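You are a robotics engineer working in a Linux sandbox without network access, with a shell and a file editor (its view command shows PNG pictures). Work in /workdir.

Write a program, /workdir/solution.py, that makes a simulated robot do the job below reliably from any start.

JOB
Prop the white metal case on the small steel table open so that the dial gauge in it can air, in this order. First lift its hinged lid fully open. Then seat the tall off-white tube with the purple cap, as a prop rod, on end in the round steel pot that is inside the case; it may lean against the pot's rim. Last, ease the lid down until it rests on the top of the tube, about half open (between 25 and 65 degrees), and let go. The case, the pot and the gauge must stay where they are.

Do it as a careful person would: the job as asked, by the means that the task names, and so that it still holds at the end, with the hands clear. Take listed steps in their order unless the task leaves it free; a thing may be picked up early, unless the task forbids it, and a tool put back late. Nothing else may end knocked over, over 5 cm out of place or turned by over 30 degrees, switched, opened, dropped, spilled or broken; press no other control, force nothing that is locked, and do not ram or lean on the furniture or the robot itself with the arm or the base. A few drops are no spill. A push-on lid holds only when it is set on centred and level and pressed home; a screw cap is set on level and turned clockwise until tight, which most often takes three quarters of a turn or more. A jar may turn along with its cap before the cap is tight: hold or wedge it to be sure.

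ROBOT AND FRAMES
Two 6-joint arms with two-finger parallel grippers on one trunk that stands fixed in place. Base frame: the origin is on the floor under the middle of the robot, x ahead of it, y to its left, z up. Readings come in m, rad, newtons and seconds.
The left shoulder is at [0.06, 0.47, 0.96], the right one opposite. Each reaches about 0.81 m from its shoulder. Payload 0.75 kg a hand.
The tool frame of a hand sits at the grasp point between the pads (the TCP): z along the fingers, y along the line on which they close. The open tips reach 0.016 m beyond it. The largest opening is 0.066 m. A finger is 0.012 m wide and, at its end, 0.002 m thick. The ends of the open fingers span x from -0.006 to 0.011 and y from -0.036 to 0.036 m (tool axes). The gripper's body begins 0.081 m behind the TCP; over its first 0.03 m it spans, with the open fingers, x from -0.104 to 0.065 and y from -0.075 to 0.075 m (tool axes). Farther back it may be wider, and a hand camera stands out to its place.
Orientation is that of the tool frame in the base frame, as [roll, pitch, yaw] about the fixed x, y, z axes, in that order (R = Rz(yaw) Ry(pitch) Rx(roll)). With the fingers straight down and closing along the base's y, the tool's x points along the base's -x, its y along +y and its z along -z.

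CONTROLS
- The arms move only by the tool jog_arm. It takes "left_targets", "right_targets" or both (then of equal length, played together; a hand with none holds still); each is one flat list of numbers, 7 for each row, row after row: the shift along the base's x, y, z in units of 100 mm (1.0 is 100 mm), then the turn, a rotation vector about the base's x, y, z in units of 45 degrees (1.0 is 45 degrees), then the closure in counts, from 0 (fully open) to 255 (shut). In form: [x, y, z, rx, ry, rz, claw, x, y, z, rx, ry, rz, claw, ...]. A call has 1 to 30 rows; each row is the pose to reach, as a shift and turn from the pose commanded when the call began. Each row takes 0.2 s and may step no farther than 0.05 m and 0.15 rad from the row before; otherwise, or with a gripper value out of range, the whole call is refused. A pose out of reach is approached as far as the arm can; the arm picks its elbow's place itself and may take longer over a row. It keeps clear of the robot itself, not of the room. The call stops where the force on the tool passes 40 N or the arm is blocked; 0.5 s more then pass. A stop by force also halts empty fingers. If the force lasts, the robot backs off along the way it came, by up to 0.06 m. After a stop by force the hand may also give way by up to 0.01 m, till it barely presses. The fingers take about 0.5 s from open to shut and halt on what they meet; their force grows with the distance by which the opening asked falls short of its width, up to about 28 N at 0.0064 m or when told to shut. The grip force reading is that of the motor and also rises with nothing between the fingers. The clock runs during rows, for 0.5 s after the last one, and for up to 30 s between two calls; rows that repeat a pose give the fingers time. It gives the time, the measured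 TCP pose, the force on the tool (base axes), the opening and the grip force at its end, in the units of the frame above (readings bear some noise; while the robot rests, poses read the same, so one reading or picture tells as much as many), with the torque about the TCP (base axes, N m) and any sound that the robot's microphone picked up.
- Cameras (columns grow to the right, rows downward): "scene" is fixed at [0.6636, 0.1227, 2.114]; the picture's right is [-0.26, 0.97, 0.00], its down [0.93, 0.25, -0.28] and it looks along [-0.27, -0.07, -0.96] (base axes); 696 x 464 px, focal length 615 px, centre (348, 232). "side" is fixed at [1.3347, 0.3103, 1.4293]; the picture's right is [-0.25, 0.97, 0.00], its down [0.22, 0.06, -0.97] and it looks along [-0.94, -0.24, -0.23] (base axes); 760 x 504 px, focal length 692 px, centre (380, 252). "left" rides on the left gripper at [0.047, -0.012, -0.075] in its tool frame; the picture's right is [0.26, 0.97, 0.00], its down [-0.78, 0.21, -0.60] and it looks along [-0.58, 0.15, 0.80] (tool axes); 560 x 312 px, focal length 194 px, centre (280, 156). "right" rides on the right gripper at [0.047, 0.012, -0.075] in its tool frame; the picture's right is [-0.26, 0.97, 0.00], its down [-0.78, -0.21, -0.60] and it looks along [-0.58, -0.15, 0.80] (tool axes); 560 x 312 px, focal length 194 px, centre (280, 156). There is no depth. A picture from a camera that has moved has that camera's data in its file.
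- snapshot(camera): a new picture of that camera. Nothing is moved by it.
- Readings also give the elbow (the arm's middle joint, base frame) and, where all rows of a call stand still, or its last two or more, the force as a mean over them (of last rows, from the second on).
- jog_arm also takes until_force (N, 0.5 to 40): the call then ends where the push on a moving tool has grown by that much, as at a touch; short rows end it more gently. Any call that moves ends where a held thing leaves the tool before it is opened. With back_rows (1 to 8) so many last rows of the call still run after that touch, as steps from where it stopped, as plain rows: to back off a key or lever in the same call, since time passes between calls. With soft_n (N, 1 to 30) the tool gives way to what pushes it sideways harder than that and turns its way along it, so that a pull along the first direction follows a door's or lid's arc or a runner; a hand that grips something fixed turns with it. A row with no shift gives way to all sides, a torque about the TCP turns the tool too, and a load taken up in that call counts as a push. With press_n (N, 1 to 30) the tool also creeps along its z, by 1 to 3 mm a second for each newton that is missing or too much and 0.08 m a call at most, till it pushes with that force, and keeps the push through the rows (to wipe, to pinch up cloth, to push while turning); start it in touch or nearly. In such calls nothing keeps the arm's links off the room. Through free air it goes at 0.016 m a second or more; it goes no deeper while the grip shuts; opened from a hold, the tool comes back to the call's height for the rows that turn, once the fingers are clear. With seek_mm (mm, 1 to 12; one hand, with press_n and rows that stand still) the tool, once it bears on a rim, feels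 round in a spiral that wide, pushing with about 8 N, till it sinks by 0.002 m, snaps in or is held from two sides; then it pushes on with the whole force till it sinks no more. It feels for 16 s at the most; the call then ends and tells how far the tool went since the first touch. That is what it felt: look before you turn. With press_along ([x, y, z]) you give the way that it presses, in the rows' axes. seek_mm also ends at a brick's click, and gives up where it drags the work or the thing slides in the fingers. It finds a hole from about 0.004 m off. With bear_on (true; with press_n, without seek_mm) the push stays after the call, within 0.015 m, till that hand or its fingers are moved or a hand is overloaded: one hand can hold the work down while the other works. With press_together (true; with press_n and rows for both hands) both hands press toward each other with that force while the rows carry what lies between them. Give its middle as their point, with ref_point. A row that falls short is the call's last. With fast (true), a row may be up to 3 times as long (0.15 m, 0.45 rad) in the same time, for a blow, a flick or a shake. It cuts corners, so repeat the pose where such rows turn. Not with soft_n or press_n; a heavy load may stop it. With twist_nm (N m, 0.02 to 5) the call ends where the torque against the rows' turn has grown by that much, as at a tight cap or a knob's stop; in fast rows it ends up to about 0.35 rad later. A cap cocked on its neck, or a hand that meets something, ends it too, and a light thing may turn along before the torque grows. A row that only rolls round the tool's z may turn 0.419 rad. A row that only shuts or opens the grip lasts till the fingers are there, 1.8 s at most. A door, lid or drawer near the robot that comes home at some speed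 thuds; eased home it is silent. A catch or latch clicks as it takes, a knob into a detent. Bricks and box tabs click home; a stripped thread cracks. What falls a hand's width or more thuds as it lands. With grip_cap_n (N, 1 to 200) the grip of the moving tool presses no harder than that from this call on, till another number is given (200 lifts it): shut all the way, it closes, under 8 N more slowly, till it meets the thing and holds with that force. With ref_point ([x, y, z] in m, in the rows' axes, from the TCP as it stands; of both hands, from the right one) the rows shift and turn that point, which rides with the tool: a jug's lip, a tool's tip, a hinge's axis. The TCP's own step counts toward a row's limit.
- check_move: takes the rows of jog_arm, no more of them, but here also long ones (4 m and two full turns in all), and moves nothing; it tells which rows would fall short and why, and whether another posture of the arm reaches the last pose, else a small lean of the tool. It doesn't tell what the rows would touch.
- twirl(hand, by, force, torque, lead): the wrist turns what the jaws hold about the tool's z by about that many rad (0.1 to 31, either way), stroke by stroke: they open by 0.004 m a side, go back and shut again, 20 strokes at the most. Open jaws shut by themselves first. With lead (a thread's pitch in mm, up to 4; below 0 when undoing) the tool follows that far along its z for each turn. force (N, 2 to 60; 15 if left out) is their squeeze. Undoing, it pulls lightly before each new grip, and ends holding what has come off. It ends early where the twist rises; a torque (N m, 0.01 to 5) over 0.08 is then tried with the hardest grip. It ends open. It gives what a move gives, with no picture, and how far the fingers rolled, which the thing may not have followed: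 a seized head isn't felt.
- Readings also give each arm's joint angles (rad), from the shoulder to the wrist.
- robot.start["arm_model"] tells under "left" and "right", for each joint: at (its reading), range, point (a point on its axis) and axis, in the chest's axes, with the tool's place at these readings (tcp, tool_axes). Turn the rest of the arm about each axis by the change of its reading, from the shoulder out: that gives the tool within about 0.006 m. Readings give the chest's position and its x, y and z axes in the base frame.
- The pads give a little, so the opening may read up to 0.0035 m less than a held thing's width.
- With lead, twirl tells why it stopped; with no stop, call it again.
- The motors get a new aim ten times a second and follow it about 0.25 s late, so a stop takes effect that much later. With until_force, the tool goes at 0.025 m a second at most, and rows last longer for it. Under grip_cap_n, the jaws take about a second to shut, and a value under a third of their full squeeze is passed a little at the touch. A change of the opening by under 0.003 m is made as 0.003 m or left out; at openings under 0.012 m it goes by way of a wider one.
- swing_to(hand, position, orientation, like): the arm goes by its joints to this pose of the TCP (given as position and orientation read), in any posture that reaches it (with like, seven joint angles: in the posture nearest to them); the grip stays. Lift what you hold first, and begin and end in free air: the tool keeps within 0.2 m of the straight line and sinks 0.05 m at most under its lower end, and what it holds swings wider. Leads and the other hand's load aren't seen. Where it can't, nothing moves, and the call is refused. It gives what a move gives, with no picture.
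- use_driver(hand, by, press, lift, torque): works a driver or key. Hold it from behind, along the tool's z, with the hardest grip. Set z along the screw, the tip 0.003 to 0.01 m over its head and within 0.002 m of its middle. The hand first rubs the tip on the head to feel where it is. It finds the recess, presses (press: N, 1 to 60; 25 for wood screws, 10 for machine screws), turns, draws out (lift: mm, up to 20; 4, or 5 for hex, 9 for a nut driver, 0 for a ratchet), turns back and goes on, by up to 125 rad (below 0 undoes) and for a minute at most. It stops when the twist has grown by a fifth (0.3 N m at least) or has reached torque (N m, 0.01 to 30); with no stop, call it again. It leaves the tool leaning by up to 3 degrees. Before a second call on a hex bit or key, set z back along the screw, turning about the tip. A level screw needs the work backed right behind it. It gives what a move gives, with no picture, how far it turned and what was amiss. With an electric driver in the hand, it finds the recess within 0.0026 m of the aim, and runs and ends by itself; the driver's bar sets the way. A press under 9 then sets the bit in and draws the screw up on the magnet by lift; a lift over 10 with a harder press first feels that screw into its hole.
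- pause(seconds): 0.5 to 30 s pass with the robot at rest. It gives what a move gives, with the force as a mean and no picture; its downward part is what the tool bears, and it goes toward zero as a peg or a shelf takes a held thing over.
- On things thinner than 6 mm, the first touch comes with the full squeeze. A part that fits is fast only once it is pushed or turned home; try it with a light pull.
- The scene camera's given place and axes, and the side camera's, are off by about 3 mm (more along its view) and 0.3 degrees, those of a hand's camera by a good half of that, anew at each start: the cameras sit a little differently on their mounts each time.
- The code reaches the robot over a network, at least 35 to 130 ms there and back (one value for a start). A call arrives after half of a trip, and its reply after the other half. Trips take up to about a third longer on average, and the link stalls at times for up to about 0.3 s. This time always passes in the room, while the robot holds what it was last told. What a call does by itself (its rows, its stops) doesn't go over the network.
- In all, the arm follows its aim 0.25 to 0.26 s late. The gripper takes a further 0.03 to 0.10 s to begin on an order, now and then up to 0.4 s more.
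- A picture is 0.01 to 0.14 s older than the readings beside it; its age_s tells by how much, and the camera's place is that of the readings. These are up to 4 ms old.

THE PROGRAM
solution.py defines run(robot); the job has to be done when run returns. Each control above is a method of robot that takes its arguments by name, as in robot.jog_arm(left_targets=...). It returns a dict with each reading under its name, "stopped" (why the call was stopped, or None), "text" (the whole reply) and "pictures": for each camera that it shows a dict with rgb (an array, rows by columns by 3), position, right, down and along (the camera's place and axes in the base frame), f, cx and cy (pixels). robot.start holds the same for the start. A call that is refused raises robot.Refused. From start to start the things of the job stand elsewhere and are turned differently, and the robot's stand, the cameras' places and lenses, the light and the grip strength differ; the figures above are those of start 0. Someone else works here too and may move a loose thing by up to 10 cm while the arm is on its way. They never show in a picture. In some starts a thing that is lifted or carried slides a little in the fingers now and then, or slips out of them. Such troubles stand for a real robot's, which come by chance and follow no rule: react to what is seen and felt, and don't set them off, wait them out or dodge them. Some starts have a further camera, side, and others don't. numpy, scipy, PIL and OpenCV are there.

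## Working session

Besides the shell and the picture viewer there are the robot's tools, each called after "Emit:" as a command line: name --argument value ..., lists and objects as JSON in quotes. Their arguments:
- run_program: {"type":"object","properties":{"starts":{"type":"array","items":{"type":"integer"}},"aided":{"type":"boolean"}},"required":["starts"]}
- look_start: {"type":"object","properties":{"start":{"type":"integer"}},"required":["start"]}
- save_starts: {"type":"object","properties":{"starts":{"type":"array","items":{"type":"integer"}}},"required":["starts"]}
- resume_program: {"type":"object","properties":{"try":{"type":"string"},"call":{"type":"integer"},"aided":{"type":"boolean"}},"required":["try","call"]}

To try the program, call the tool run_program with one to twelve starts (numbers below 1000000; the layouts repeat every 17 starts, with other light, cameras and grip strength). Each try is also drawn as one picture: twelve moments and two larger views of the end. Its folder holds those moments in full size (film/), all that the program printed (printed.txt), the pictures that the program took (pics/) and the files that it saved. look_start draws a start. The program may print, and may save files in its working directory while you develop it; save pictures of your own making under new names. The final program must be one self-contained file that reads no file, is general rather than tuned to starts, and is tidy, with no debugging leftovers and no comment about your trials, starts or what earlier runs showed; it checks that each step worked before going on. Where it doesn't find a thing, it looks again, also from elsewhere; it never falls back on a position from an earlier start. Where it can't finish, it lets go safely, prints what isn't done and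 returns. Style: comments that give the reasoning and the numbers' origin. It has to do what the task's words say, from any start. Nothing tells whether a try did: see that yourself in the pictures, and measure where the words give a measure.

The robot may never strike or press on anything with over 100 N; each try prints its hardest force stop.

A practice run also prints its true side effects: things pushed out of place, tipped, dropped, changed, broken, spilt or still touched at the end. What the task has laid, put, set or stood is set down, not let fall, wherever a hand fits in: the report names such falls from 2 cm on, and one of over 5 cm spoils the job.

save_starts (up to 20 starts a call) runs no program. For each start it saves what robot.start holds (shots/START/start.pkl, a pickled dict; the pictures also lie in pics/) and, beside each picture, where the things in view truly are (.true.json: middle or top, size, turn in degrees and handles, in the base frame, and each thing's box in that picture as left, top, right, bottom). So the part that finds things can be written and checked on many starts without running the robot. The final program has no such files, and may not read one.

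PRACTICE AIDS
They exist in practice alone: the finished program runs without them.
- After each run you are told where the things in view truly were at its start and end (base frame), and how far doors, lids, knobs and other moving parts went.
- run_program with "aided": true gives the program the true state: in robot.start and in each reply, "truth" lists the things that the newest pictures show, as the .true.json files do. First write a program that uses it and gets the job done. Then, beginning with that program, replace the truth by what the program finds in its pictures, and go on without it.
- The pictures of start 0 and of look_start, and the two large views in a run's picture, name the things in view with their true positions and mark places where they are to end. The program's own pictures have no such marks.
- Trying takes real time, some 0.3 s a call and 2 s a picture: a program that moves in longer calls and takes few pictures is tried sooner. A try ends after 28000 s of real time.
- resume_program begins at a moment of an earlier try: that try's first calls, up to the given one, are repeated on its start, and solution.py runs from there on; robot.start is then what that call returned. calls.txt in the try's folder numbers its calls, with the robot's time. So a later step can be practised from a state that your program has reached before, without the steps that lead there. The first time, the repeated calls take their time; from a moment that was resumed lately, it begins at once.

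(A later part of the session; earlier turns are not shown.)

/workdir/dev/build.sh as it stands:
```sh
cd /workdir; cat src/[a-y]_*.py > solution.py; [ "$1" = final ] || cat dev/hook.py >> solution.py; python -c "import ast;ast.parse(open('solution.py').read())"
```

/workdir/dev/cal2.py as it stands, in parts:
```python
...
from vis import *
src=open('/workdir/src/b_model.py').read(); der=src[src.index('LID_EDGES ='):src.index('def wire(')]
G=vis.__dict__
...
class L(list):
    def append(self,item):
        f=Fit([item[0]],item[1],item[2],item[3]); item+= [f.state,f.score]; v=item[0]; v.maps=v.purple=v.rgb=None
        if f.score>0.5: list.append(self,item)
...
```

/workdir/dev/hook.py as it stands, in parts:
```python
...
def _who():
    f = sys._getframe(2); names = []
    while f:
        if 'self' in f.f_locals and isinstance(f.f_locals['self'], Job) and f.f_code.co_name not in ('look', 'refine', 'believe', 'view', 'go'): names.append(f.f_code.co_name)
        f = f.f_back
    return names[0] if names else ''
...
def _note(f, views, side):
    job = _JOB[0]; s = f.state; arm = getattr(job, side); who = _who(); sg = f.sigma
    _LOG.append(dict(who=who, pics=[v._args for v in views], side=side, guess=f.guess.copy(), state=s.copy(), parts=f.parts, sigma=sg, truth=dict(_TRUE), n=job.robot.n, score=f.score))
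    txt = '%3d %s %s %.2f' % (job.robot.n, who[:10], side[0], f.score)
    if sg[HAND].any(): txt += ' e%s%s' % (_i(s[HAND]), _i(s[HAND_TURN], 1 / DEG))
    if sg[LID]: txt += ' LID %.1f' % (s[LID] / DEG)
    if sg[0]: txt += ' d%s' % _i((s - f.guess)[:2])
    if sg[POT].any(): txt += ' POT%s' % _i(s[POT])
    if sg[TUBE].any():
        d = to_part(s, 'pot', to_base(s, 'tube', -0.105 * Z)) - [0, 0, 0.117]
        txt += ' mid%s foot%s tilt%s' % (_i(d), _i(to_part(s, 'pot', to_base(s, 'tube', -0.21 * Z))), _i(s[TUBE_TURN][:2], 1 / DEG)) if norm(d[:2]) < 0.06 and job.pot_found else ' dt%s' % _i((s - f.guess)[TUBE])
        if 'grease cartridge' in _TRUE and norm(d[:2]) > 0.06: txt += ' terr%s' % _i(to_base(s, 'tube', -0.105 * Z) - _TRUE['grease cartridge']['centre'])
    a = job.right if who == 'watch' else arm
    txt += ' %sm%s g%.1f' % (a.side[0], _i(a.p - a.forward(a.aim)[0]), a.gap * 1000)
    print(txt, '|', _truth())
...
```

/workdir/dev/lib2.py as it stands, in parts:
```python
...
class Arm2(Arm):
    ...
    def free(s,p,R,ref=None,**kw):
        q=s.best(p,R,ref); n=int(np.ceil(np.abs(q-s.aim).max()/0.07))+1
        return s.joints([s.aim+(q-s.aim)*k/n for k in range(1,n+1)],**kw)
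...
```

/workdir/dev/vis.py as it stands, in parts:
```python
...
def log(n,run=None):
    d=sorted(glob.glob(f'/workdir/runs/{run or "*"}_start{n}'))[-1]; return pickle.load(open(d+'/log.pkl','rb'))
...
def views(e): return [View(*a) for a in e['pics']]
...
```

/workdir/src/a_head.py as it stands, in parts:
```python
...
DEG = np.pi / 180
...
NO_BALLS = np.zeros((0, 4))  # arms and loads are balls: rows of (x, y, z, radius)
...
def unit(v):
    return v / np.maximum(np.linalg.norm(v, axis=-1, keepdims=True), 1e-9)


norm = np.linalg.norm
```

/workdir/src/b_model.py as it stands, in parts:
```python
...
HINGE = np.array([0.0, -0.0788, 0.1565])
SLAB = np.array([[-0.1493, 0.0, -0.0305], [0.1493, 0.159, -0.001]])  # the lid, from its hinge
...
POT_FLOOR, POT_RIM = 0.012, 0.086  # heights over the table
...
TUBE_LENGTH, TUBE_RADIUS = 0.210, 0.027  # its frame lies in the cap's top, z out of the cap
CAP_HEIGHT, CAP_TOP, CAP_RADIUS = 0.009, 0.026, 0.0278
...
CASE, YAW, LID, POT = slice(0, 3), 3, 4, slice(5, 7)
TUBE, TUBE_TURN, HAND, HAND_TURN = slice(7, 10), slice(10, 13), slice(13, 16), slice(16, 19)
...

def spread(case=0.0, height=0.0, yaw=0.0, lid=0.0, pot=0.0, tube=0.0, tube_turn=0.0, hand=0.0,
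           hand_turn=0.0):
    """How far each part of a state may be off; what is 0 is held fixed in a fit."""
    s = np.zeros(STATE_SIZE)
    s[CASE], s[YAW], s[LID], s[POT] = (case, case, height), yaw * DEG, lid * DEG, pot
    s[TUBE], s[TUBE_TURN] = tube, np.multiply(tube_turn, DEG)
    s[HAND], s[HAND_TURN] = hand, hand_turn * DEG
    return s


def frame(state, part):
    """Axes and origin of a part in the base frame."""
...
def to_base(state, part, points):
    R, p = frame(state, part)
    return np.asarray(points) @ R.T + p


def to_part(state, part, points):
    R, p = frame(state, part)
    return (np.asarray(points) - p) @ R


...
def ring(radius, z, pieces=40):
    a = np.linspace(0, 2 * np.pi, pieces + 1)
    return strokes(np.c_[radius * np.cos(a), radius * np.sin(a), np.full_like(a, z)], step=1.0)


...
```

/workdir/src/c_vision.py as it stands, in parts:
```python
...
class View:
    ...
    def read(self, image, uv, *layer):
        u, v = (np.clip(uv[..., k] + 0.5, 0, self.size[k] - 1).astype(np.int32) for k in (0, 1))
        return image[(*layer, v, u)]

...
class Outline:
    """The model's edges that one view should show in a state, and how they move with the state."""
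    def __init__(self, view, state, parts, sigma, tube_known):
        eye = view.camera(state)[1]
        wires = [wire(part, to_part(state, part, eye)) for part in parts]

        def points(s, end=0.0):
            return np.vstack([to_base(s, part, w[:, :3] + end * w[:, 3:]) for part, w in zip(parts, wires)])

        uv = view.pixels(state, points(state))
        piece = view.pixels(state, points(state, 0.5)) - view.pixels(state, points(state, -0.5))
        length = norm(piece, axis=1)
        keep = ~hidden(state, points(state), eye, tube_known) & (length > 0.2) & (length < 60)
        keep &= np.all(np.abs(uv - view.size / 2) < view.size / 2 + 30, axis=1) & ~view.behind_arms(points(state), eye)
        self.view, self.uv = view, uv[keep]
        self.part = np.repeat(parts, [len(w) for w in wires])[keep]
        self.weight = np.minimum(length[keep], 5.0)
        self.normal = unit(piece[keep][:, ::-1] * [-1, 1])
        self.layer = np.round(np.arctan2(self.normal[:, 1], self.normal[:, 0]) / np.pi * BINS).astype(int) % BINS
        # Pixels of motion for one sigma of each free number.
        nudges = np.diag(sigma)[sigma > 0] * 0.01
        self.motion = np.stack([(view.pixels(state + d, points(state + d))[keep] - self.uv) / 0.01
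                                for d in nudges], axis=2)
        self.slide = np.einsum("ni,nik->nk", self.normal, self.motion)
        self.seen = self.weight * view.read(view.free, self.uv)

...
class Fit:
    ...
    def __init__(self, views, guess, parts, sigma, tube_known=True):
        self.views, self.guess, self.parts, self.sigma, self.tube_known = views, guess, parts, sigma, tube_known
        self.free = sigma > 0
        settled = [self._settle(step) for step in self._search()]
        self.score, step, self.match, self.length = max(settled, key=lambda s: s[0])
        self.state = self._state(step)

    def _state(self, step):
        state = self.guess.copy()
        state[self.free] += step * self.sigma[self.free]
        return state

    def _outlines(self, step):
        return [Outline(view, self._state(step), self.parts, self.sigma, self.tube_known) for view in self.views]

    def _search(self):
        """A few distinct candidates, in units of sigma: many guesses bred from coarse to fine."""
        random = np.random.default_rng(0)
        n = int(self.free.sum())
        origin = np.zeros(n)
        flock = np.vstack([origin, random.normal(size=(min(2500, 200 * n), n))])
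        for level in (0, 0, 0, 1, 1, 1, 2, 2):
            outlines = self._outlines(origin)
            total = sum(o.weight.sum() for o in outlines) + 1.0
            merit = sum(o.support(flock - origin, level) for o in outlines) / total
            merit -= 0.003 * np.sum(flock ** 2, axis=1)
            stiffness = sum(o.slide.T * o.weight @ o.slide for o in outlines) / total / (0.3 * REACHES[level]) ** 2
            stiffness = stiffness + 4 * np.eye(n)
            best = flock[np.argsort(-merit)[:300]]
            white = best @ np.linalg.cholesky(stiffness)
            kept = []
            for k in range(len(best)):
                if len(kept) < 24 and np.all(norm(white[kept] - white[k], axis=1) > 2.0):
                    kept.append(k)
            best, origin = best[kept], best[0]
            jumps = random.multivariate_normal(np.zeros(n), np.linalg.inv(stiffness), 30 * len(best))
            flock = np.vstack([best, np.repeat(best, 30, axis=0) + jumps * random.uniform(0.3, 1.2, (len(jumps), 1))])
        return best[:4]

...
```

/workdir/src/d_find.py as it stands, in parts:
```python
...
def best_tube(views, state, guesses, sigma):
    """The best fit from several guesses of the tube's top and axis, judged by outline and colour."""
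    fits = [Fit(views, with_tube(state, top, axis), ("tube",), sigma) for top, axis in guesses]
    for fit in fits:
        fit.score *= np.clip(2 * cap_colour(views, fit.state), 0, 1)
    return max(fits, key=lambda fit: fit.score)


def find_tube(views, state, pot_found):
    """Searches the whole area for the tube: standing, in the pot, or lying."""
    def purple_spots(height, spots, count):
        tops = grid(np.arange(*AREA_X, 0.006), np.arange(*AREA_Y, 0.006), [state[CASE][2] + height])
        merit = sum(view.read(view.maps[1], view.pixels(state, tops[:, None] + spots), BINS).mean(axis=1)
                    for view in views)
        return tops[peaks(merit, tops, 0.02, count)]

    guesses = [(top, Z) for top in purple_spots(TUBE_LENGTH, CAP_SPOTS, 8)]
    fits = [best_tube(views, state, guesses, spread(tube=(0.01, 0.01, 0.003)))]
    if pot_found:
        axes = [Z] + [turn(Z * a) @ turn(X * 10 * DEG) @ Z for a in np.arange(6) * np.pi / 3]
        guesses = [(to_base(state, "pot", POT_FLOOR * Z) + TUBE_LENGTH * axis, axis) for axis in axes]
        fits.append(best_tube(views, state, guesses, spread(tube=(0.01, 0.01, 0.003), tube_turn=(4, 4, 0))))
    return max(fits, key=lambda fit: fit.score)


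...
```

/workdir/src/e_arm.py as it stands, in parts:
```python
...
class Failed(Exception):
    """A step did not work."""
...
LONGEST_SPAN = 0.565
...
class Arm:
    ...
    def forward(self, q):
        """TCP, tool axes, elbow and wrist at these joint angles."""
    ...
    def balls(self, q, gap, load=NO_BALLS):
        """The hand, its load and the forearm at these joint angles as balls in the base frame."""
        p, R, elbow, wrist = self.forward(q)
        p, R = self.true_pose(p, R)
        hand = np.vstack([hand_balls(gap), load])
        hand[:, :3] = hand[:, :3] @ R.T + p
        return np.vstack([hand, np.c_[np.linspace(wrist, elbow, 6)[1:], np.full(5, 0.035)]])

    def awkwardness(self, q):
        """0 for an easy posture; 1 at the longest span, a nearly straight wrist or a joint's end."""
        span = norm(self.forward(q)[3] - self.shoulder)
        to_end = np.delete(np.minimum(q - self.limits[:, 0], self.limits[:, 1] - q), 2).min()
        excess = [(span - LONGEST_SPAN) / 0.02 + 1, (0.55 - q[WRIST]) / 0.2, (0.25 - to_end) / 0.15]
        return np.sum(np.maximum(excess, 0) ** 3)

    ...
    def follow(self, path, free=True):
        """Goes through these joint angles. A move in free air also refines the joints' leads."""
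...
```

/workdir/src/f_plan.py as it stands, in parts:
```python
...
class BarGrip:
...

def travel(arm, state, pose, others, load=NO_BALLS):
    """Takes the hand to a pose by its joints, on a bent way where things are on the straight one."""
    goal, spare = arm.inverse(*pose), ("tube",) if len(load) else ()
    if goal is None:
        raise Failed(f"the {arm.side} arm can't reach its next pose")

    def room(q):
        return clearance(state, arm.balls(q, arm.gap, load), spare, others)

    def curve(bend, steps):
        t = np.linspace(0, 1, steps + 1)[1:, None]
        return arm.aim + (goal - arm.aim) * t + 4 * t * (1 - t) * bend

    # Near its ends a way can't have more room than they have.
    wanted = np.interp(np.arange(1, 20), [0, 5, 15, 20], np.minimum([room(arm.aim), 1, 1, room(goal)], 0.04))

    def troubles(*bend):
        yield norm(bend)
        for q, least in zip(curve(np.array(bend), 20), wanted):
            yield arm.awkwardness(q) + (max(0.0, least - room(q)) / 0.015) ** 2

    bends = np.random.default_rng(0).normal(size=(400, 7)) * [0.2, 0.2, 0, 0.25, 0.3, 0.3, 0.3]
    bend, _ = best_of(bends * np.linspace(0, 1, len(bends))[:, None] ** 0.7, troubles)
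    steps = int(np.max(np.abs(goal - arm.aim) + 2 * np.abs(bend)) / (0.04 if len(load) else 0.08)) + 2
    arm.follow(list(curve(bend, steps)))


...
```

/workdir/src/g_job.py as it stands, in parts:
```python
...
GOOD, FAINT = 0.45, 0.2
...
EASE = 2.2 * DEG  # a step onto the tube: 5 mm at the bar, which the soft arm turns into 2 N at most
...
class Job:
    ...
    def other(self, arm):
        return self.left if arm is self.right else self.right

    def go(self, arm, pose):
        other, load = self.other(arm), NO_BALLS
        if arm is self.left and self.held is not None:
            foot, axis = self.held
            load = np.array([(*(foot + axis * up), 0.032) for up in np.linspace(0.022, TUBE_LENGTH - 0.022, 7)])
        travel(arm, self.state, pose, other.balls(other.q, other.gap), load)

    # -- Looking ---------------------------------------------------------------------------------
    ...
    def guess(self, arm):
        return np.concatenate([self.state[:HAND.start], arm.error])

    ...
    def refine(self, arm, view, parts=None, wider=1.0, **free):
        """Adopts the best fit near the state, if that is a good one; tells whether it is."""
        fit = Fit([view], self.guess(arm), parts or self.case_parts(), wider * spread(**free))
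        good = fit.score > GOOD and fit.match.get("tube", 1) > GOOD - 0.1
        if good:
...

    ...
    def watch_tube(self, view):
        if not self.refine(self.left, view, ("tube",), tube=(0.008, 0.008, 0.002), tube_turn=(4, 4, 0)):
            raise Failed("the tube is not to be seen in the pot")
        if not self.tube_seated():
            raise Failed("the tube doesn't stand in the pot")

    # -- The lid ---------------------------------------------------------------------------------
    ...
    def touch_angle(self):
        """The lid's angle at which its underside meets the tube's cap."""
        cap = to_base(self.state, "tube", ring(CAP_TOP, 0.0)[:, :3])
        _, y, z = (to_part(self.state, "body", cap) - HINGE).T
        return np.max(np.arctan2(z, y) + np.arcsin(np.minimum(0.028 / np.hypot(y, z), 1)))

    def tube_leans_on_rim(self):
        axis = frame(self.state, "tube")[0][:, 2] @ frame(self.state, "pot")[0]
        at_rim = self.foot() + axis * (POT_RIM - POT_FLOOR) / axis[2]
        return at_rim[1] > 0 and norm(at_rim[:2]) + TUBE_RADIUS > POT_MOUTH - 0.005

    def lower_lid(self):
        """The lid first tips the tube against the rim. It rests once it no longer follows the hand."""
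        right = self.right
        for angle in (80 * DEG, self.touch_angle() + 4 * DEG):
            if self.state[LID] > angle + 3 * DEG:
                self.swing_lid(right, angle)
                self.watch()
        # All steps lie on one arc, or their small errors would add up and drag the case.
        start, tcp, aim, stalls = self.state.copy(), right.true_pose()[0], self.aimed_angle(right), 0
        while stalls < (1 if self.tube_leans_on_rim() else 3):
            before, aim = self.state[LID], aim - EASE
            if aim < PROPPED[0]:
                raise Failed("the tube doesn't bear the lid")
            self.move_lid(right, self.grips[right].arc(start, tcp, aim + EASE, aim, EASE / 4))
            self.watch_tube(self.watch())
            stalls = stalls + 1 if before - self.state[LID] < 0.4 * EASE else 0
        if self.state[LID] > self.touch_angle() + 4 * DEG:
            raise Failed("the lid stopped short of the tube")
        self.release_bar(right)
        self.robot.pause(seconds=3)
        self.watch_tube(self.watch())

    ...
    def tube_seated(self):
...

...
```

View /workdir/runs/014_start15/film.png

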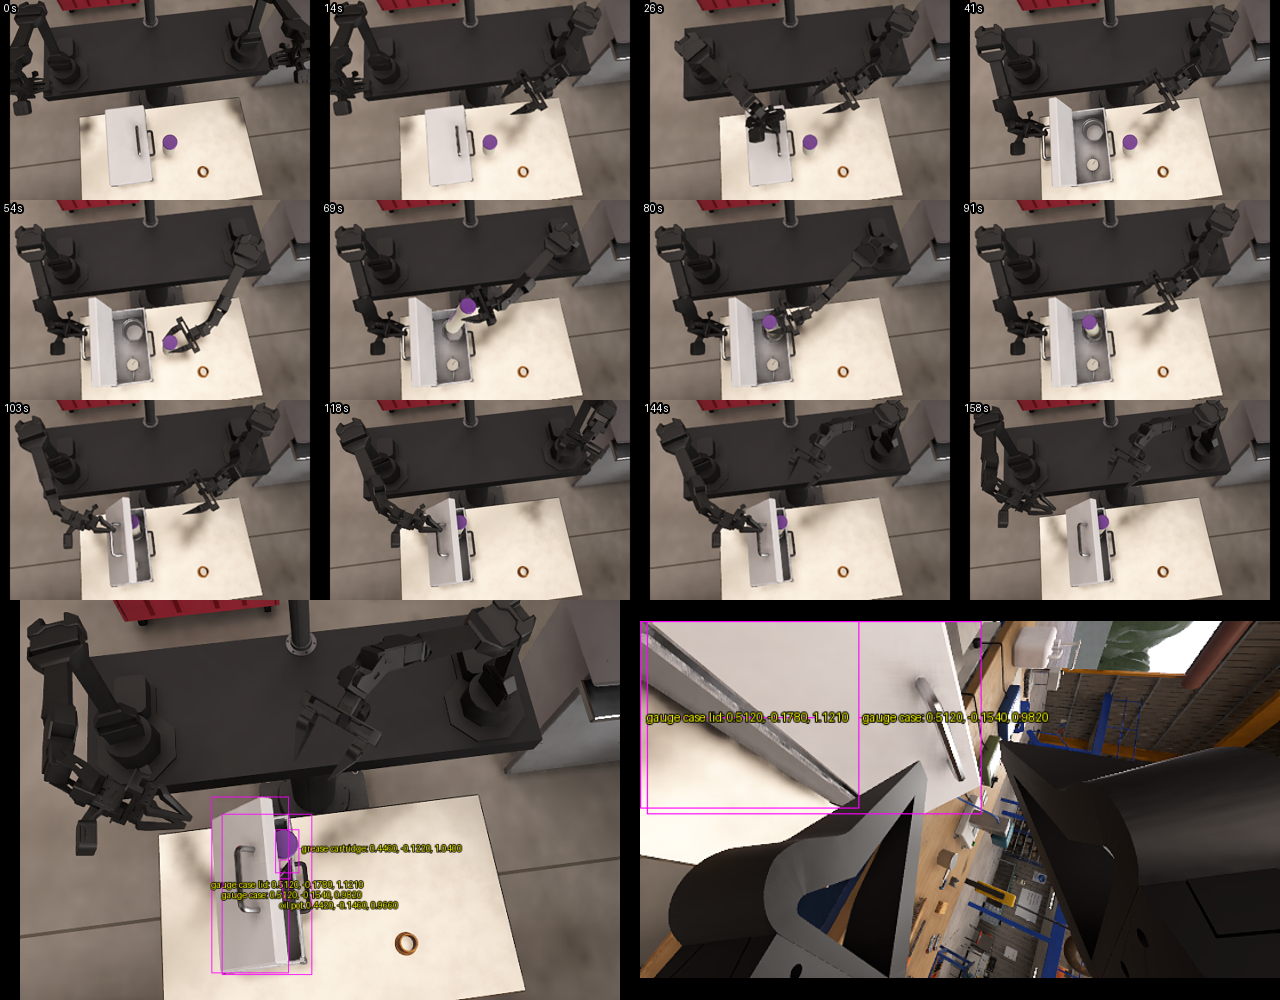

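```bash
cd /workdir && cp -r src src_v2 && python - <<'E'
import re
def sub(f,a,b,n=1):
    s=open(f).read(); assert s.count(a)==n,(f,a,s.count(a)); open(f,'w').write(s.replace(a,b))
sub('src/b_model.py','''def spread(case=0.0, height=0.0, yaw=0.0, lid=0.0, pot=0.0, tube=0.0, tube_turn=0.0, hand=0.0,
           hand_turn=0.0):
    """How far each part of a state may be off; what is 0 is held fixed in a fit."""
''','''def spread(case=0.0, height=0.0, yaw=0.0, lid=0.0, pot=0.0, tube=0.0, tube_turn=0.0, lever=0 * Z,
           hand=0.0, hand_turn=0.0):
    """How far each part of a state may be off (m, degrees), a row for each; what is 0 is held fixed.
    The tube turns about the point from which `lever` leads to its top."""
''')
sub('src/b_model.py','''    s[HAND], s[HAND_TURN] = hand, hand_turn * DEG
    return s
''','''    s[HAND], s[HAND_TURN] = hand, hand_turn * DEG
    rows = np.diag(s)
    rows[TUBE_TURN, TUBE] = np.cross(rows[TUBE_TURN, TUBE_TURN], lever)
    return rows
''')
sub('src/c_vision.py',"nudges = np.diag(sigma)[sigma > 0] * 0.01","nudges = sigma[sigma.any(axis=1)] * 0.01")
sub('src/c_vision.py','''        self.views, self.guess, self.parts, self.sigma, self.tube_known = views, guess, parts, sigma, tube_known
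        self.free = sigma > 0
''','''        self.views, self.guess, self.parts, self.tube_known = views, guess, parts, tube_known
        self.sigma = sigma[sigma.any(axis=1)]
''')
sub('src/c_vision.py','''        self.state = self._state(step)

    def _state(self, step):
        state = self.guess.copy()
        state[self.free] += step * self.sigma[self.free]
        return state

    def _outlines(self, step):
        return [Outline(view, self._state(step), self.parts, self.sigma, self.tube_known) for view in self.views]
''','''        self.state = guess + step @ self.sigma

    def _outlines(self, step):
        state = self.guess + step @ self.sigma
        return [Outline(view, state, self.parts, self.sigma, self.tube_known) for view in self.views]
''')
sub('src/c_vision.py',"n = int(self.free.sum())","n = len(self.sigma)")
sub('dev/hook.py',"sg = f.sigma\n","sg = np.abs(f.sigma).sum(axis=0)\n")
sub('dev/hook.py',"sigma=sg,","sigma=f.sigma,")
sub('dev/hook.py',"not in ('look', 'refine', 'believe', 'view', 'go')","not in ('look', 'refine', 'believe', 'view', 'go', '<genexpr>')")

sub('src/d_find.py','''def find_tube(''','''def tube_in_pot(views, state, axes):
    """The best fit of a tube whose foot is on the pot's floor, from guesses of its axis.
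    The case's wall hides the foot, and one camera can't tell how far off the rest is without it."""
    feet = [to_base(state, "pot", (POT_FLOOR + TUBE_RADIUS * norm(axis[:2])) * Z) for axis in axes]
    return best_tube(views, state, [(foot + TUBE_LENGTH * axis, axis) for foot, axis in zip(feet, axes)],
                     spread(tube=(0.004, 0.004, 0.0015), tube_turn=(3, 3, 0), lever=TUBE_LENGTH * Z))


def find_tube(''')
sub('src/d_find.py','''        guesses = [(to_base(state, "pot", POT_FLOOR * Z) + TUBE_LENGTH * axis, axis) for axis in axes]
        fits.append(best_tube(views, state, guesses, spread(tube=(0.01, 0.01, 0.003), tube_turn=(4, 4, 0))))
''','''        fits.append(tube_in_pot(views, state, axes))
''')
sub('src/g_job.py','''        if not self.refine(self.left, view, ("tube",), tube=(0.008, 0.008, 0.002), tube_turn=(4, 4, 0)):
            raise Failed("the tube is not to be seen in the pot")
        if not self.tube_seated():
            raise Failed("the tube doesn't stand in the pot")
''','''        axis = unit(self.state[TUBE] - to_base(self.state, "pot", POT_FLOOR * Z))
        fit = tube_in_pot([view], self.guess(self.left), [axis])
        self.state = fit.state
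        if fit.score < GOOD - 0.1 or not self.tube_seated():
            raise Failed("the tube is not to be seen standing in the pot")
''')
sub('src/g_job.py',"while stalls < (1 if self.tube_leans_on_rim() else 3):","while stalls < (1 if self.tube_leans_on_rim() else 2):")
sub('src/g_job.py',"stalls = stalls + 1 if before - self.state[LID] < 0.4 * EASE else 0","stalls = stalls + 1 if before - self.state[LID] < 0.55 * EASE else 0")
sub('src/g_job.py','''        travel(arm, self.state, pose, other.balls(other.q, other.gap), load)
''','''        for slower in (1, 2, 3, 4):
            try:
                return travel(arm, self.state, pose, other.balls(other.q, other.gap), load, slower)
            except Stopped:
                # Only in a stretched arm does friction read as a push; then it goes on more slowly.
                if arm.span(arm.q) < LONGEST_SPAN - 0.04:
                    raise
        raise Failed(f"the {arm.side} arm doesn't move freely")
''')
sub('src/e_arm.py','''    def awkwardness(self, q):
        """0 for an easy posture; 1 at the longest span, a nearly straight wrist or a joint's end."""
        span = norm(self.forward(q)[3] - self.shoulder)
''','''    def span(self, q):
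        return norm(self.forward(q)[3] - self.shoulder)

    def awkwardness(self, q):
        """0 for an easy posture; 1 at the longest span, a nearly straight wrist or a joint's end."""
''')
sub('src/e_arm.py',"excess = [(span - LONGEST_SPAN)","excess = [(self.span(q) - LONGEST_SPAN)")
sub('src/f_plan.py',"def travel(arm, state, pose, others, load=NO_BALLS):","def travel(arm, state, pose, others, load, slower):")
sub('src/f_plan.py','''    def curve(bend, steps):
        t = np.linspace(0, 1, steps + 1)[1:, None]
        return arm.aim + (goal - arm.aim) * t + 4 * t * (1 - t) * bend
''','''    def curve(bend, t):
        return arm.aim + np.outer(t, goal - arm.aim) + np.outer(4 * t * (1 - t), bend)
''')
sub('src/f_plan.py',"zip(curve(np.array(bend), 20), wanted)","zip(curve(bend, np.arange(1, 20) / 20), wanted)")
sub('src/f_plan.py','''    steps = int(np.max(np.abs(goal - arm.aim) + 2 * np.abs(bend)) / (0.04 if len(load) else 0.08)) + 2
    arm.follow(list(curve(bend, steps)))
''','''    # Rows of 0.08 rad on average, half of that with a load, with a soft start and end.
    rows = int(np.max(np.abs(goal - arm.aim) + 2 * np.abs(bend)) / (0.04 if len(load) else 0.08) * slower) + 2
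    arm.follow(list(curve(bend, np.sin(np.arange(1, rows + 1) / rows * np.pi / 2) ** 2)))
''')
E
sh dev/build.sh && cat > dev/t7.py <<'E'
exec(open('/workdir/dev/vis.py').read())
for n in (15,3,12,10):
    L=log(n,'014'); top=None
    for e in L:
        if e['who']!='watch_tube': continue
        s=e['guess'].copy(); vs=views(e)
        if top is not None: s[TUBE]=top
        f=tube_in_pot(vs,s,[unit(s[TUBE]-to_base(s,'pot',POT_FLOOR*Z))]); top=f.state[TUBE]; s=f.state
        T=e['truth']; d=np.array(T['grease cartridge']['centre'])-T['oil pot']['centre']-[0,0,0.071]
        ax=frame(s,'tube')[0][:,2]; foot=to_part(s,'pot',to_base(s,'tube',-0.21*Z)); rim=foot+ax*(POT_RIM-POT_FLOOR)/ax[2]
        cap=to_base(s,'tube',ring(CAP_TOP,0.0)[:,:3]); _,y,z=(to_part(s,'body',cap)-HINGE).T; ta=np.max(np.arctan2(z,y)+np.arcsin(np.minimum(0.028/np.hypot(y,z),1)))
        print(n,e['n'],'%.2f'%f.score,'mid',((to_part(s,'pot',to_base(s,'tube',-0.105*Z))-[0,0,.117])*1e3).round(),'true',(d*1e3).round(),'foot',(foot*1e3).round(),'tilt',(s[TUBE_TURN][:2]/DEG).round(),T['grease cartridge']['tilt'],'rim %.0f'%(norm(rim[:2])*1e3),'touch %.1f lid %.1f'%(ta/DEG,T['gauge case lid']['now']))
E
python dev/t7.py
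```

```text
15 51 0.59 mid [ 1.  2. -0.] true [ 1.  1. -0.] foot [ 1.  1. 12.] tilt [-0. -0.] 0 rim 2 touch 56.7 lid 100.0
15 57 0.61 mid [ 1.  2. -1.] true [ 1.  1. -0.] foot [ 1.  2. 11.] tilt [ 0. -0.] 0 rim 2 touch 57.0 lid 59.4
15 59 0.60 mid [ 1.  4. -1.] true [ 1.  3. -0.] foot [ 1.  2. 11.] tilt [-1. -0.] 1 rim 3 touch 55.3 lid 57.3
15 61 0.61 mid [ 1.  6. -0.] true [1. 6. 1.] foot [ 1.  3. 12.] tilt [-2. -0.] 2 rim 5 touch 53.2 lid 55.2
15 63 0.60 mid [ 1. 10.  0.] true [1. 9. 1.] foot [ 1.  3. 13.] tilt [-4.  0.] 4 rim 8 touch 51.0 lid 52.9
15 65 0.58 mid [ 2. 13.  1.] true [ 2. 12.  2.] foot [ 1.  2. 14.] tilt [-6.  0.] 6 rim 10 touch 48.8 lid 50.7
15 67 0.58 mid [ 2. 17.  2.] true [ 2. 16.  2.] foot [ 1.  2. 15.] tilt [-8.  1.] 8 rim 13 touch 46.3 lid 48.3
15 69 0.58 mid [ 3. 21.  3.] true [ 3. 20.  3.] foot [ 1.  2. 17.] tilt [-11.   1.] 10 rim 16 touch 43.8 lid 45.6
15 81 0.61 mid [ 2. 25.  3.] true [ 4. 24.  3.] foot [-0.  1. 18.] tilt [-13.   1.] 12 rim 18 touch 41.3 lid 43.2
15 83 0.61 mid [ 2. 26.  3.] true [ 4. 24.  2.] foot [-0.  1. 18.] tilt [-14.   1.] 13 rim 19 touch 40.5 lid 42.5
15 87 0.62 mid [ 2. 25.  3.] true [ 4. 24.  3.] foot [-0.  0. 18.] tilt [-14.   1.] 12 rim 19 touch 40.8 lid 42.8
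3 46 0.59 mid [-0.  3. -0.] true [ 1.  3. -0.] foot [ 1.  1. 12.] tilt [-1. -1.] 0 rim 3 touch 56.0 lid 98.7
3 52 0.61 mid [-0.  3.  0.] true [ 1.  3. -0.] foot [ 1.  1. 12.] tilt [-1. -0.] 0 rim 3 touch 56.3 lid 59.4
3 54 0.61 mid [-0.  4.  0.] true [ 1.  4. -0.] foot [ 1.  1. 12.] tilt [-1. -0.] 1 rim 3 touch 55.6 lid 57.4
3 56 0.62 mid [-0.  7.  0.] true [1. 7. 1.] foot [ 0.  2. 12.] tilt [-3. -0.] 2 rim 6 touch 53.3 lid 55.0
3 58 0.61 mid [-1.  9.  1.] true [0. 9. 1.] foot [ 0.  2. 13.] tilt [-4. -0.] 3 rim 7 touch 51.7 lid 53.3
3 60 0.61 mid [-1. 13.  2.] true [ 0. 12.  2.] foot [ 1.  2. 14.] tilt [-6. -1.] 5 rim 9 touch 49.2 lid 50.9
3 62 0.62 mid [-2. 17.  3.] true [-1. 17.  2.] foot [ 0.  2. 16.] tilt [-9. -1.] 7 rim 13 touch 46.4 lid 47.9
3 64 0.62 mid [-2. 20.  4.] true [-1. 20.  3.] foot [ 0.  0. 18.] tilt [-11.  -1.] 9 rim 14 touch 44.9 lid 46.2
3 66 0.64 mid [-3. 24.  4.] true [-2. 23.  3.] foot [-0.  1. 19.] tilt [-13.  -1.] 11 rim 18 touch 42.4 lid 43.7
3 68 0.63 mid [-2. 26.  4.] true [-1. 25.  2.] foot [-0.  1. 19.] tilt [-14.  -1.] 12 rim 19 touch 41.3 lid 42.8
3 70 0.63 mid [-3. 27.  4.] true [-1. 26.  3.] foot [-1.  0. 20.] tilt [-15.  -1.] 13 rim 20 touch 40.8 lid 42.7
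3 72 0.62 mid [-3. 27.  4.] true [-1. 26.  2.] foot [-1. -0. 20.] tilt [-15.  -1.] 14 rim 20 touch 40.4 lid 42.6
3 82 0.63 mid [-2. 26.  4.] true [ 0. 25.  3.] foot [-1. -1. 19.] tilt [-14.  -1.] 14 rim 18 touch 41.2 lid 41.8
3 86 0.62 mid [-2. 26.  4.] true [ 0. 25.  3.] foot [-1. -1. 19.] tilt [-14.  -1.] 14 rim 19 touch 41.1 lid 41.8
12 57 0.53 mid [-2.  5. -0.] true [-2.  4. -0.] foot [-1.  1. 12.] tilt [-2. -0.] 0 rim 4 touch 54.3 lid 100.0
12 63 0.56 mid [-2.  5. -0.] true [-2.  4. -0.] foot [-1.  3. 12.] tilt [-1. -0.] 0 rim 4 touch 55.0 lid 59.3
12 65 0.59 mid [-2.  5. -1.] true [-2.  4. -0.] foot [-1.  4. 11.] tilt [-1. -0.] 0 rim 5 touch 54.7 lid 57.2
12 67 0.58 mid [-2.  8. -0.] true [-2.  7.  1.] foot [-1.  4. 12.] tilt [-2. -0.] 2 rim 7 touch 52.5 lid 55.0
12 69 0.57 mid [-2. 11.  0.] true [-2. 10.  1.] foot [-1.  4. 12.] tilt [-4. -1.] 3 rim 9 touch 50.6 lid 53.0
12 71 0.59 mid [-3. 14.  1.] true [-3. 13.  2.] foot [-1.  3. 14.] tilt [-6. -1.] 5 rim 11 touch 48.0 lid 50.4
12 73 0.58 mid [-3. 17.  2.] true [-4. 16.  2.] foot [-0.  2. 16.] tilt [-8. -1.] 7 rim 13 touch 46.1 lid 48.1
12 75 0.60 mid [-4. 20.  3.] true [-4. 19.  3.] foot [-1.  2. 16.] tilt [-10.  -1.] 8 rim 15 touch 44.1 lid 46.2
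12 77 0.59 mid [-4. 25.  3.] true [-4. 23.  2.] foot [-1.  2. 18.] tilt [-13.  -2.] 11 rim 19 touch 41.8 lid 43.6
12 79 0.58 mid [-4. 26.  3.] true [-4. 24.  2.] foot [-1.  1. 18.] tilt [-13.  -2.] 12 rim 19 touch 41.1 lid 43.0
12 83 0.59 mid [-4. 25.  3.] true [-3. 24.  2.] foot [-1.  1. 18.] tilt [-14.  -2.] 12 rim 19 touch 41.1 lid 43.0
10 58 0.64 mid [-1.  6. -0.] true [ 0.  6. -0.] foot [ 1.  1. 12.] tilt [-2. -1.] 0 rim 4 touch 53.4 lid 100.0
10 64 0.67 mid [-1.  8.  1.] true [ 0.  8. -0.] foot [ 1.  3. 13.] tilt [-3. -1.] 1 rim 7 touch 52.2 lid 54.0
10 66 0.65 mid [-0. 12.  1.] true [ 0. 12.  1.] foot [ 1.  2. 14.] tilt [-5. -1.] 3 rim 9 touch 49.7 lid 51.4
10 68 0.62 mid [ 0. 15.  2.] true [ 0. 15.  2.] foot [ 2.  2. 15.] tilt [-7. -1.] 5 rim 11 touch 47.8 lid 49.2
10 70 0.65 mid [ 0. 18.  3.] true [ 0. 18.  2.] foot [ 1.  2. 16.] tilt [-9. -1.] 6 rim 13 touch 45.9 lid 47.4
10 72 0.64 mid [-0. 22.  3.] true [ 0. 22.  2.] foot [ 1.  2. 17.] tilt [-11.  -0.] 9 rim 17 touch 43.3 lid 44.8
10 74 0.63 mid [-0. 25.  3.] true [ 0. 24.  1.] foot [ 0.  2. 18.] tilt [-13.  -0.] 10 rim 19 touch 41.8 lid 43.3
10 76 0.63 mid [-0. 25.  3.] true [ 0. 24.  1.] foot [ 1.  2. 18.] tilt [-13.  -0.] 11 rim 19 touch 41.6 lid 43.2
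10 80 0.63 mid [ 0. 24.  3.] true [ 0. 23.  2.] foot [ 1.  1. 17.] tilt [-13.  -0.] 10 rim 18 touch 42.0 lid 43.5
```

```bash
cd /workdir && python - <<'E'
def sub(f,a,b,n=1):
    s=open(f).read(); assert s.count(a)==n,(f,a,s.count(a)); open(f,'w').write(s.replace(a,b))
sub('src/g_job.py',"np.minimum(0.028 / np.hypot(y, z), 1)","np.minimum(-SLAB[0, 2] / np.hypot(y, z), 1)")
sub('src/g_job.py',"POT_MOUTH - 0.005","POT_MOUTH - 0.003")
E
sh dev/build.sh; cat > dev/sum.sh <<'E'
# sum.sh RUN
for d in /workdir/runs/$1_start*; do echo "== $(basename $d): $(grep -E 'TEXT|Attempt|Done|Not done|Error|Traceback' $d/printed.txt | sed 's/the force on the tool passed its limit at//; s/(the readings are.*//' | cut -c1-130 | tr '\n' '|') $(grep -E ' piv ' $d/printed.txt | tail -1 | sed 's/.*| //')"; done
E
```

```text
(no output)
```

Emit:
run_program --starts '[2,4,5,6,7,8,9,13,14,17,28,32]' --aided true

```text
start 2: the program ran to its end; ended at 117 s after 69 calls; force stops 0; side effects: none; picture: runs/015_start2/film.png
truly, at the start (base frame, m): gauge case lid middle [0.46, 0.002, 1.063], turned to -0.0 degrees (shut 0.0, open 100.0); grease cartridge middle [0.356, 0.18, 1.025], turned -7.0 degrees; bronze bush middle [0.6, 0.301, 0.94], turned 90.0 degrees
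truly, at the end (base frame, m): gauge case lid middle [0.462, -0.01, 1.123], turned to 44.2 degrees (shut 0.0, open 100.0); grease cartridge middle [0.393, 0.048, 1.04], turned -11.0 degrees; gauge case middle [0.462, 0.015, 0.982], turned -180.0 degrees; oil pot middle [0.393, 0.025, 0.967], turned 91.0 degrees; dial indicator middle [0.545, 0.003, 0.936], turned 90.0 degrees; bronze bush middle [0.6, 0.301, 0.94], turned 90.0 degrees
truly, parts that move: gauge case lid turns from 0 (shut) to 100 (open) degrees: -0 at the start, -0 to 99.8 on the way, 44.2 at the end

start 4: the program ran to its end; ended at 123 s after 73 calls; force stops 0; side effects: none; picture: runs/015_start4/film.png
truly, at the start (base frame, m): gauge case lid middle [0.46, -0.098, 1.063], turned to -0.0 degrees (shut 0.0, open 100.0); grease cartridge middle [0.322, 0.174, 1.025], turned 31.0 degrees; gauge case middle [0.46, -0.086, 0.982], turned -180.0 degrees; oil pot middle [0.39, -0.079, 0.966], turned 90.0 degrees
truly, at the end (base frame, m): gauge case lid middle [0.461, -0.11, 1.121], turned to 42.2 degrees (shut 0.0, open 100.0); grease cartridge middle [0.392, -0.054, 1.04], turned 30.0 degrees; gauge case middle [0.46, -0.087, 0.982], turned -180.0 degrees; oil pot middle [0.391, -0.079, 0.967], turned 91.0 degrees; dial indicator middle [0.543, -0.099, 0.936], turned 90.0 degrees; bronze bush middle [0.6, 0.201, 0.94], turned 90.0 degrees
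truly, parts that move: gauge case lid turns from 0 (shut) to 100 (open) degrees: -0 at the start, -0 to 100 on the way, 42.2 at the end

start 5: the program ran to its end; ended at 125 s after 75 calls; force stops 0; side effects: none; picture: runs/015_start5/film.png
truly, at the start (base frame, m): gauge case lid middle [0.56, -0.051, 1.063], turned to -0.0 degrees (shut 0.0, open 100.0); grease cartridge middle [0.551, 0.2, 1.025], turned 99.0 degrees
truly, at the end (base frame, m): gauge case lid middle [0.562, -0.06, 1.122], turned to 42.9 degrees (shut 0.0, open 100.0); grease cartridge middle [0.488, -0.004, 1.04], turned 108.0 degrees; gauge case middle [0.562, -0.037, 0.982], turned -180.0 degrees; oil pot middle [0.492, -0.029, 0.966], turned 90.0 degrees; dial indicator middle [0.645, -0.049, 0.936], turned 90.0 degrees
truly, parts that move: gauge case lid turns from 0 (shut) to 100 (open) degrees: -0 at the start, -0 to 100 on the way, 42.9 at the end

start 6: the program ran to its end; ended at 120 s after 73 calls; force stops 0; side effects: none; picture: runs/015_start6/film.png
truly, at the start (base frame, m): gauge case lid middle [0.51, 0.018, 1.063], turned to -0.0 degrees (shut 0.0, open 100.0); grease cartridge middle [0.502, 0.176, 1.025], turned -46.0 degrees; bronze bush middle [0.65, 0.317, 0.94], turned 90.0 degrees
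truly, at the end (base frame, m): gauge case lid middle [0.511, 0.001, 1.123], turned to 43.9 degrees (shut 0.0, open 100.0); grease cartridge middle [0.436, 0.057, 1.04], turned -45.0 degrees; gauge case middle [0.51, 0.026, 0.982], turned -179.0 degrees; oil pot middle [0.439, 0.034, 0.968], turned 91.0 degrees; dial indicator middle [0.593, 0.015, 0.936], turned 91.0 degrees
truly, parts that move: gauge case lid turns from 0 (shut) to 100 (open) degrees: -0 at the start, -0 to 99.5 on the way, 43.9 at the end

start 7: the program ran to its end; ended at 127 s after 81 calls; force stops 0; side effects: none; picture: runs/015_start7/film.png
truly, at the start (base frame, m): gauge case lid middle [0.46, -0.127, 1.063], turned to -0.0 degrees (shut 0.0, open 100.0); grease cartridge middle [0.464, 0.177, 1.025], turned 101.0 degrees; gauge case middle [0.46, -0.115, 0.982], turned -180.0 degrees
truly, at the end (base frame, m): gauge case lid middle [0.458, -0.142, 1.121], turned to 42.9 degrees (shut 0.0, open 100.0); grease cartridge middle [0.388, -0.085, 1.04], turned 91.0 degrees; gauge case middle [0.458, -0.118, 0.982], turned -179.0 degrees; oil pot middle [0.388, -0.11, 0.967], turned 91.0 degrees; dial indicator middle [0.541, -0.13, 0.936], turned 91.0 degrees; bronze bush middle [0.6, 0.172, 0.94], turned 90.0 degrees
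truly, parts that move: gauge case lid turns from 0 (shut) to 100 (open) degrees: -0 at the start, -0 to 100 on the way, 42.9 at the end

start 8: the program ran to its end; ended at 128 s after 75 calls; force stops 0; side effects: none; picture: runs/015_start8/film.png
truly, at the start (base frame, m): gauge case lid middle [0.46, -0.027, 1.063], turned to -0.0 degrees (shut 0.0, open 100.0); grease cartridge middle [0.347, 0.152, 1.025], turned 1.0 degrees; bronze bush middle [0.6, 0.272, 0.94], turned 90.0 degrees
truly, at the end (base frame, m): gauge case lid middle [0.462, -0.039, 1.122], turned to 43.1 degrees (shut 0.0, open 100.0); grease cartridge middle [0.394, 0.019, 1.04], turned 0.0 degrees; gauge case middle [0.462, -0.015, 0.982], turned -180.0 degrees; oil pot middle [0.392, -0.005, 0.968], turned 91.0 degrees; dial indicator middle [0.544, -0.027, 0.936], turned 90.0 degrees
truly, parts that move: gauge case lid turns from 0 (shut) to 100 (open) degrees: -0 at the start, -0 to 98.8 on the way, 43.1 at the end

start 9: the program ran to its end; ended at 124 s after 75 calls; force stops 0; side effects: none; picture: runs/015_start9/film.png
truly, at the start (base frame, m): gauge case lid middle [0.505, -0.049, 1.063], turned to -0.0 degrees (shut 0.0, open 100.0); grease cartridge middle [0.499, 0.129, 1.025], turned -176.0 degrees
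truly, at the end (base frame, m): gauge case lid middle [0.507, -0.061, 1.122], turned to 43.1 degrees (shut 0.0, open 100.0); grease cartridge middle [0.438, -0.005, 1.04], turned -168.0 degrees; gauge case middle [0.507, -0.038, 0.982], turned -179.0 degrees; oil pot middle [0.437, -0.03, 0.967], turned 90.0 degrees; dial indicator middle [0.589, -0.049, 0.936], turned 91.0 degrees
truly, parts that move: gauge case lid turns from 0 (shut) to 100 (open) degrees: -0 at the start, -0 to 100 on the way, 43.1 at the end

start 13: the program ran to its end; ended at 118 s after 75 calls; force stops 0; side effects: none; picture: runs/015_start13/film.png
truly, at the start (base frame, m): gauge case lid middle [0.46, -0.103, 1.063], turned to -0.0 degrees (shut 0.0, open 100.0); grease cartridge middle [0.502, 0.12, 1.025], turned 30.0 degrees; gauge case middle [0.46, -0.091, 0.982], turned -180.0 degrees; oil pot middle [0.39, -0.084, 0.966], turned 90.0 degrees
truly, at the end (base frame, m): gauge case lid middle [0.461, -0.113, 1.121], turned to 42.4 degrees (shut 0.0, open 100.0); grease cartridge middle [0.392, -0.056, 1.04], turned 29.0 degrees; gauge case middle [0.461, -0.09, 0.982], turned 180.0 degrees; oil pot middle [0.391, -0.081, 0.967], turned 90.0 degrees; dial indicator middle [0.543, -0.103, 0.936], turned 90.0 degrees; bronze bush middle [0.6, 0.196, 0.94], turned 90.0 degrees
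truly, parts that move: gauge case lid turns from 0 (shut) to 100 (open) degrees: -0 at the start, -0 to 99.4 on the way, 42.4 at the end

start 14: the program ran to its end; ended at 120 s after 73 calls; force stops 0; side effects: none; picture: runs/015_start14/film.png
truly, at the start (base frame, m): gauge case lid middle [0.556, -0.049, 1.063], turned to -0.0 degrees (shut 0.0, open 100.0); grease cartridge middle [0.505, 0.141, 1.025], turned -103.0 degrees
truly, at the end (base frame, m): gauge case lid middle [0.554, -0.068, 1.123], turned to 44.3 degrees (shut 0.0, open 100.0); grease cartridge middle [0.479, -0.011, 1.04], turned -103.0 degrees; gauge case middle [0.553, -0.043, 0.982], turned -179.0 degrees; oil pot middle [0.482, -0.034, 0.967], turned 91.0 degrees; dial indicator middle [0.636, -0.054, 0.936], turned 91.0 degrees
truly, parts that move: gauge case lid turns from 0 (shut) to 100 (open) degrees: -0 at the start, -0 to 98.4 on the way, 44.3 at the end

start 17: the program ran to its end; ended at 117 s after 73 calls; force stops 0; side effects: none; picture: runs/015_start17/film.png
truly, at the start (base frame, m): gauge case lid middle [0.542, 0.001, 1.063], turned to -0.0 degrees (shut 0.0, open 100.0); grease cartridge middle [0.61, 0.185, 1.025], turned 156.0 degrees
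truly, at the end (base frame, m): gauge case lid middle [0.547, -0.011, 1.121], turned to 42.4 degrees (shut 0.0, open 100.0); grease cartridge middle [0.469, 0.043, 1.04], turned 135.0 degrees; gauge case middle [0.546, 0.012, 0.982], turned -179.0 degrees; oil pot middle [0.476, 0.019, 0.966], turned 91.0 degrees; dial indicator middle [0.629, 0.001, 0.936], turned 91.0 degrees
truly, parts that move: gauge case lid turns from 0 (shut) to 100 (open) degrees: -0 at the start, -0 to 100 on the way, 42.4 at the end

start 28: the program ran to its end; ended at 115 s after 67 calls; force stops 0; side effects: none; picture: runs/015_start28/film.png
truly, at the start (base frame, m): gauge case lid middle [0.46, -0.014, 1.063], turned to -0.0 degrees (shut 0.0, open 100.0); grease cartridge middle [0.526, 0.171, 1.025], turned 19.0 degrees; bronze bush middle [0.6, 0.285, 0.94], turned 90.0 degrees
truly, at the end (base frame, m): gauge case lid middle [0.464, -0.026, 1.123], turned to 44.5 degrees (shut 0.0, open 100.0); grease cartridge middle [0.396, 0.032, 1.04], turned 14.0 degrees; gauge case middle [0.464, -0.001, 0.982], turned -180.0 degrees; oil pot middle [0.394, 0.01, 0.967], turned 92.0 degrees; dial indicator middle [0.547, -0.013, 0.936], turned 90.0 degrees; bronze bush middle [0.6, 0.285, 0.94], turned 90.0 degrees
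truly, parts that move: gauge case lid turns from 0 (shut) to 100 (open) degrees: -0 at the start, -0 to 100 on the way, 44.5 at the end

start 32: the program ran to its end; ended at 126 s after 74 calls; force stops 1, the hardest at 40 N; side effects: none; picture: runs/015_start32/film.png
truly, at the start (base frame, m): gauge case lid middle [0.51, -0.167, 1.063], turned to -0.0 degrees (shut 0.0, open 100.0); grease cartridge middle [0.535, -0.004, 1.025], turned -64.0 degrees; oil pot middle [0.44, -0.148, 0.966], turned 90.0 degrees; gauge case middle [0.51, -0.155, 0.982], turned -180.0 degrees
truly, at the end (base frame, m): gauge case lid middle [0.509, -0.183, 1.127], turned to 47.7 degrees (shut 0.0, open 100.0); grease cartridge middle [0.438, -0.129, 1.039], turned -73.0 degrees; gauge case middle [0.509, -0.156, 0.982], turned 180.0 degrees; oil pot middle [0.439, -0.147, 0.966], turned 90.0 degrees; dial indicator middle [0.592, -0.168, 0.936], turned 90.0 degrees; bronze bush middle [0.65, 0.132, 0.94], turned 90.0 degrees
truly, parts that move: gauge case lid turns from 0 (shut) to 100 (open) degrees: -0 at the start, -0 to 100 on the way, 47.7 at the end
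```

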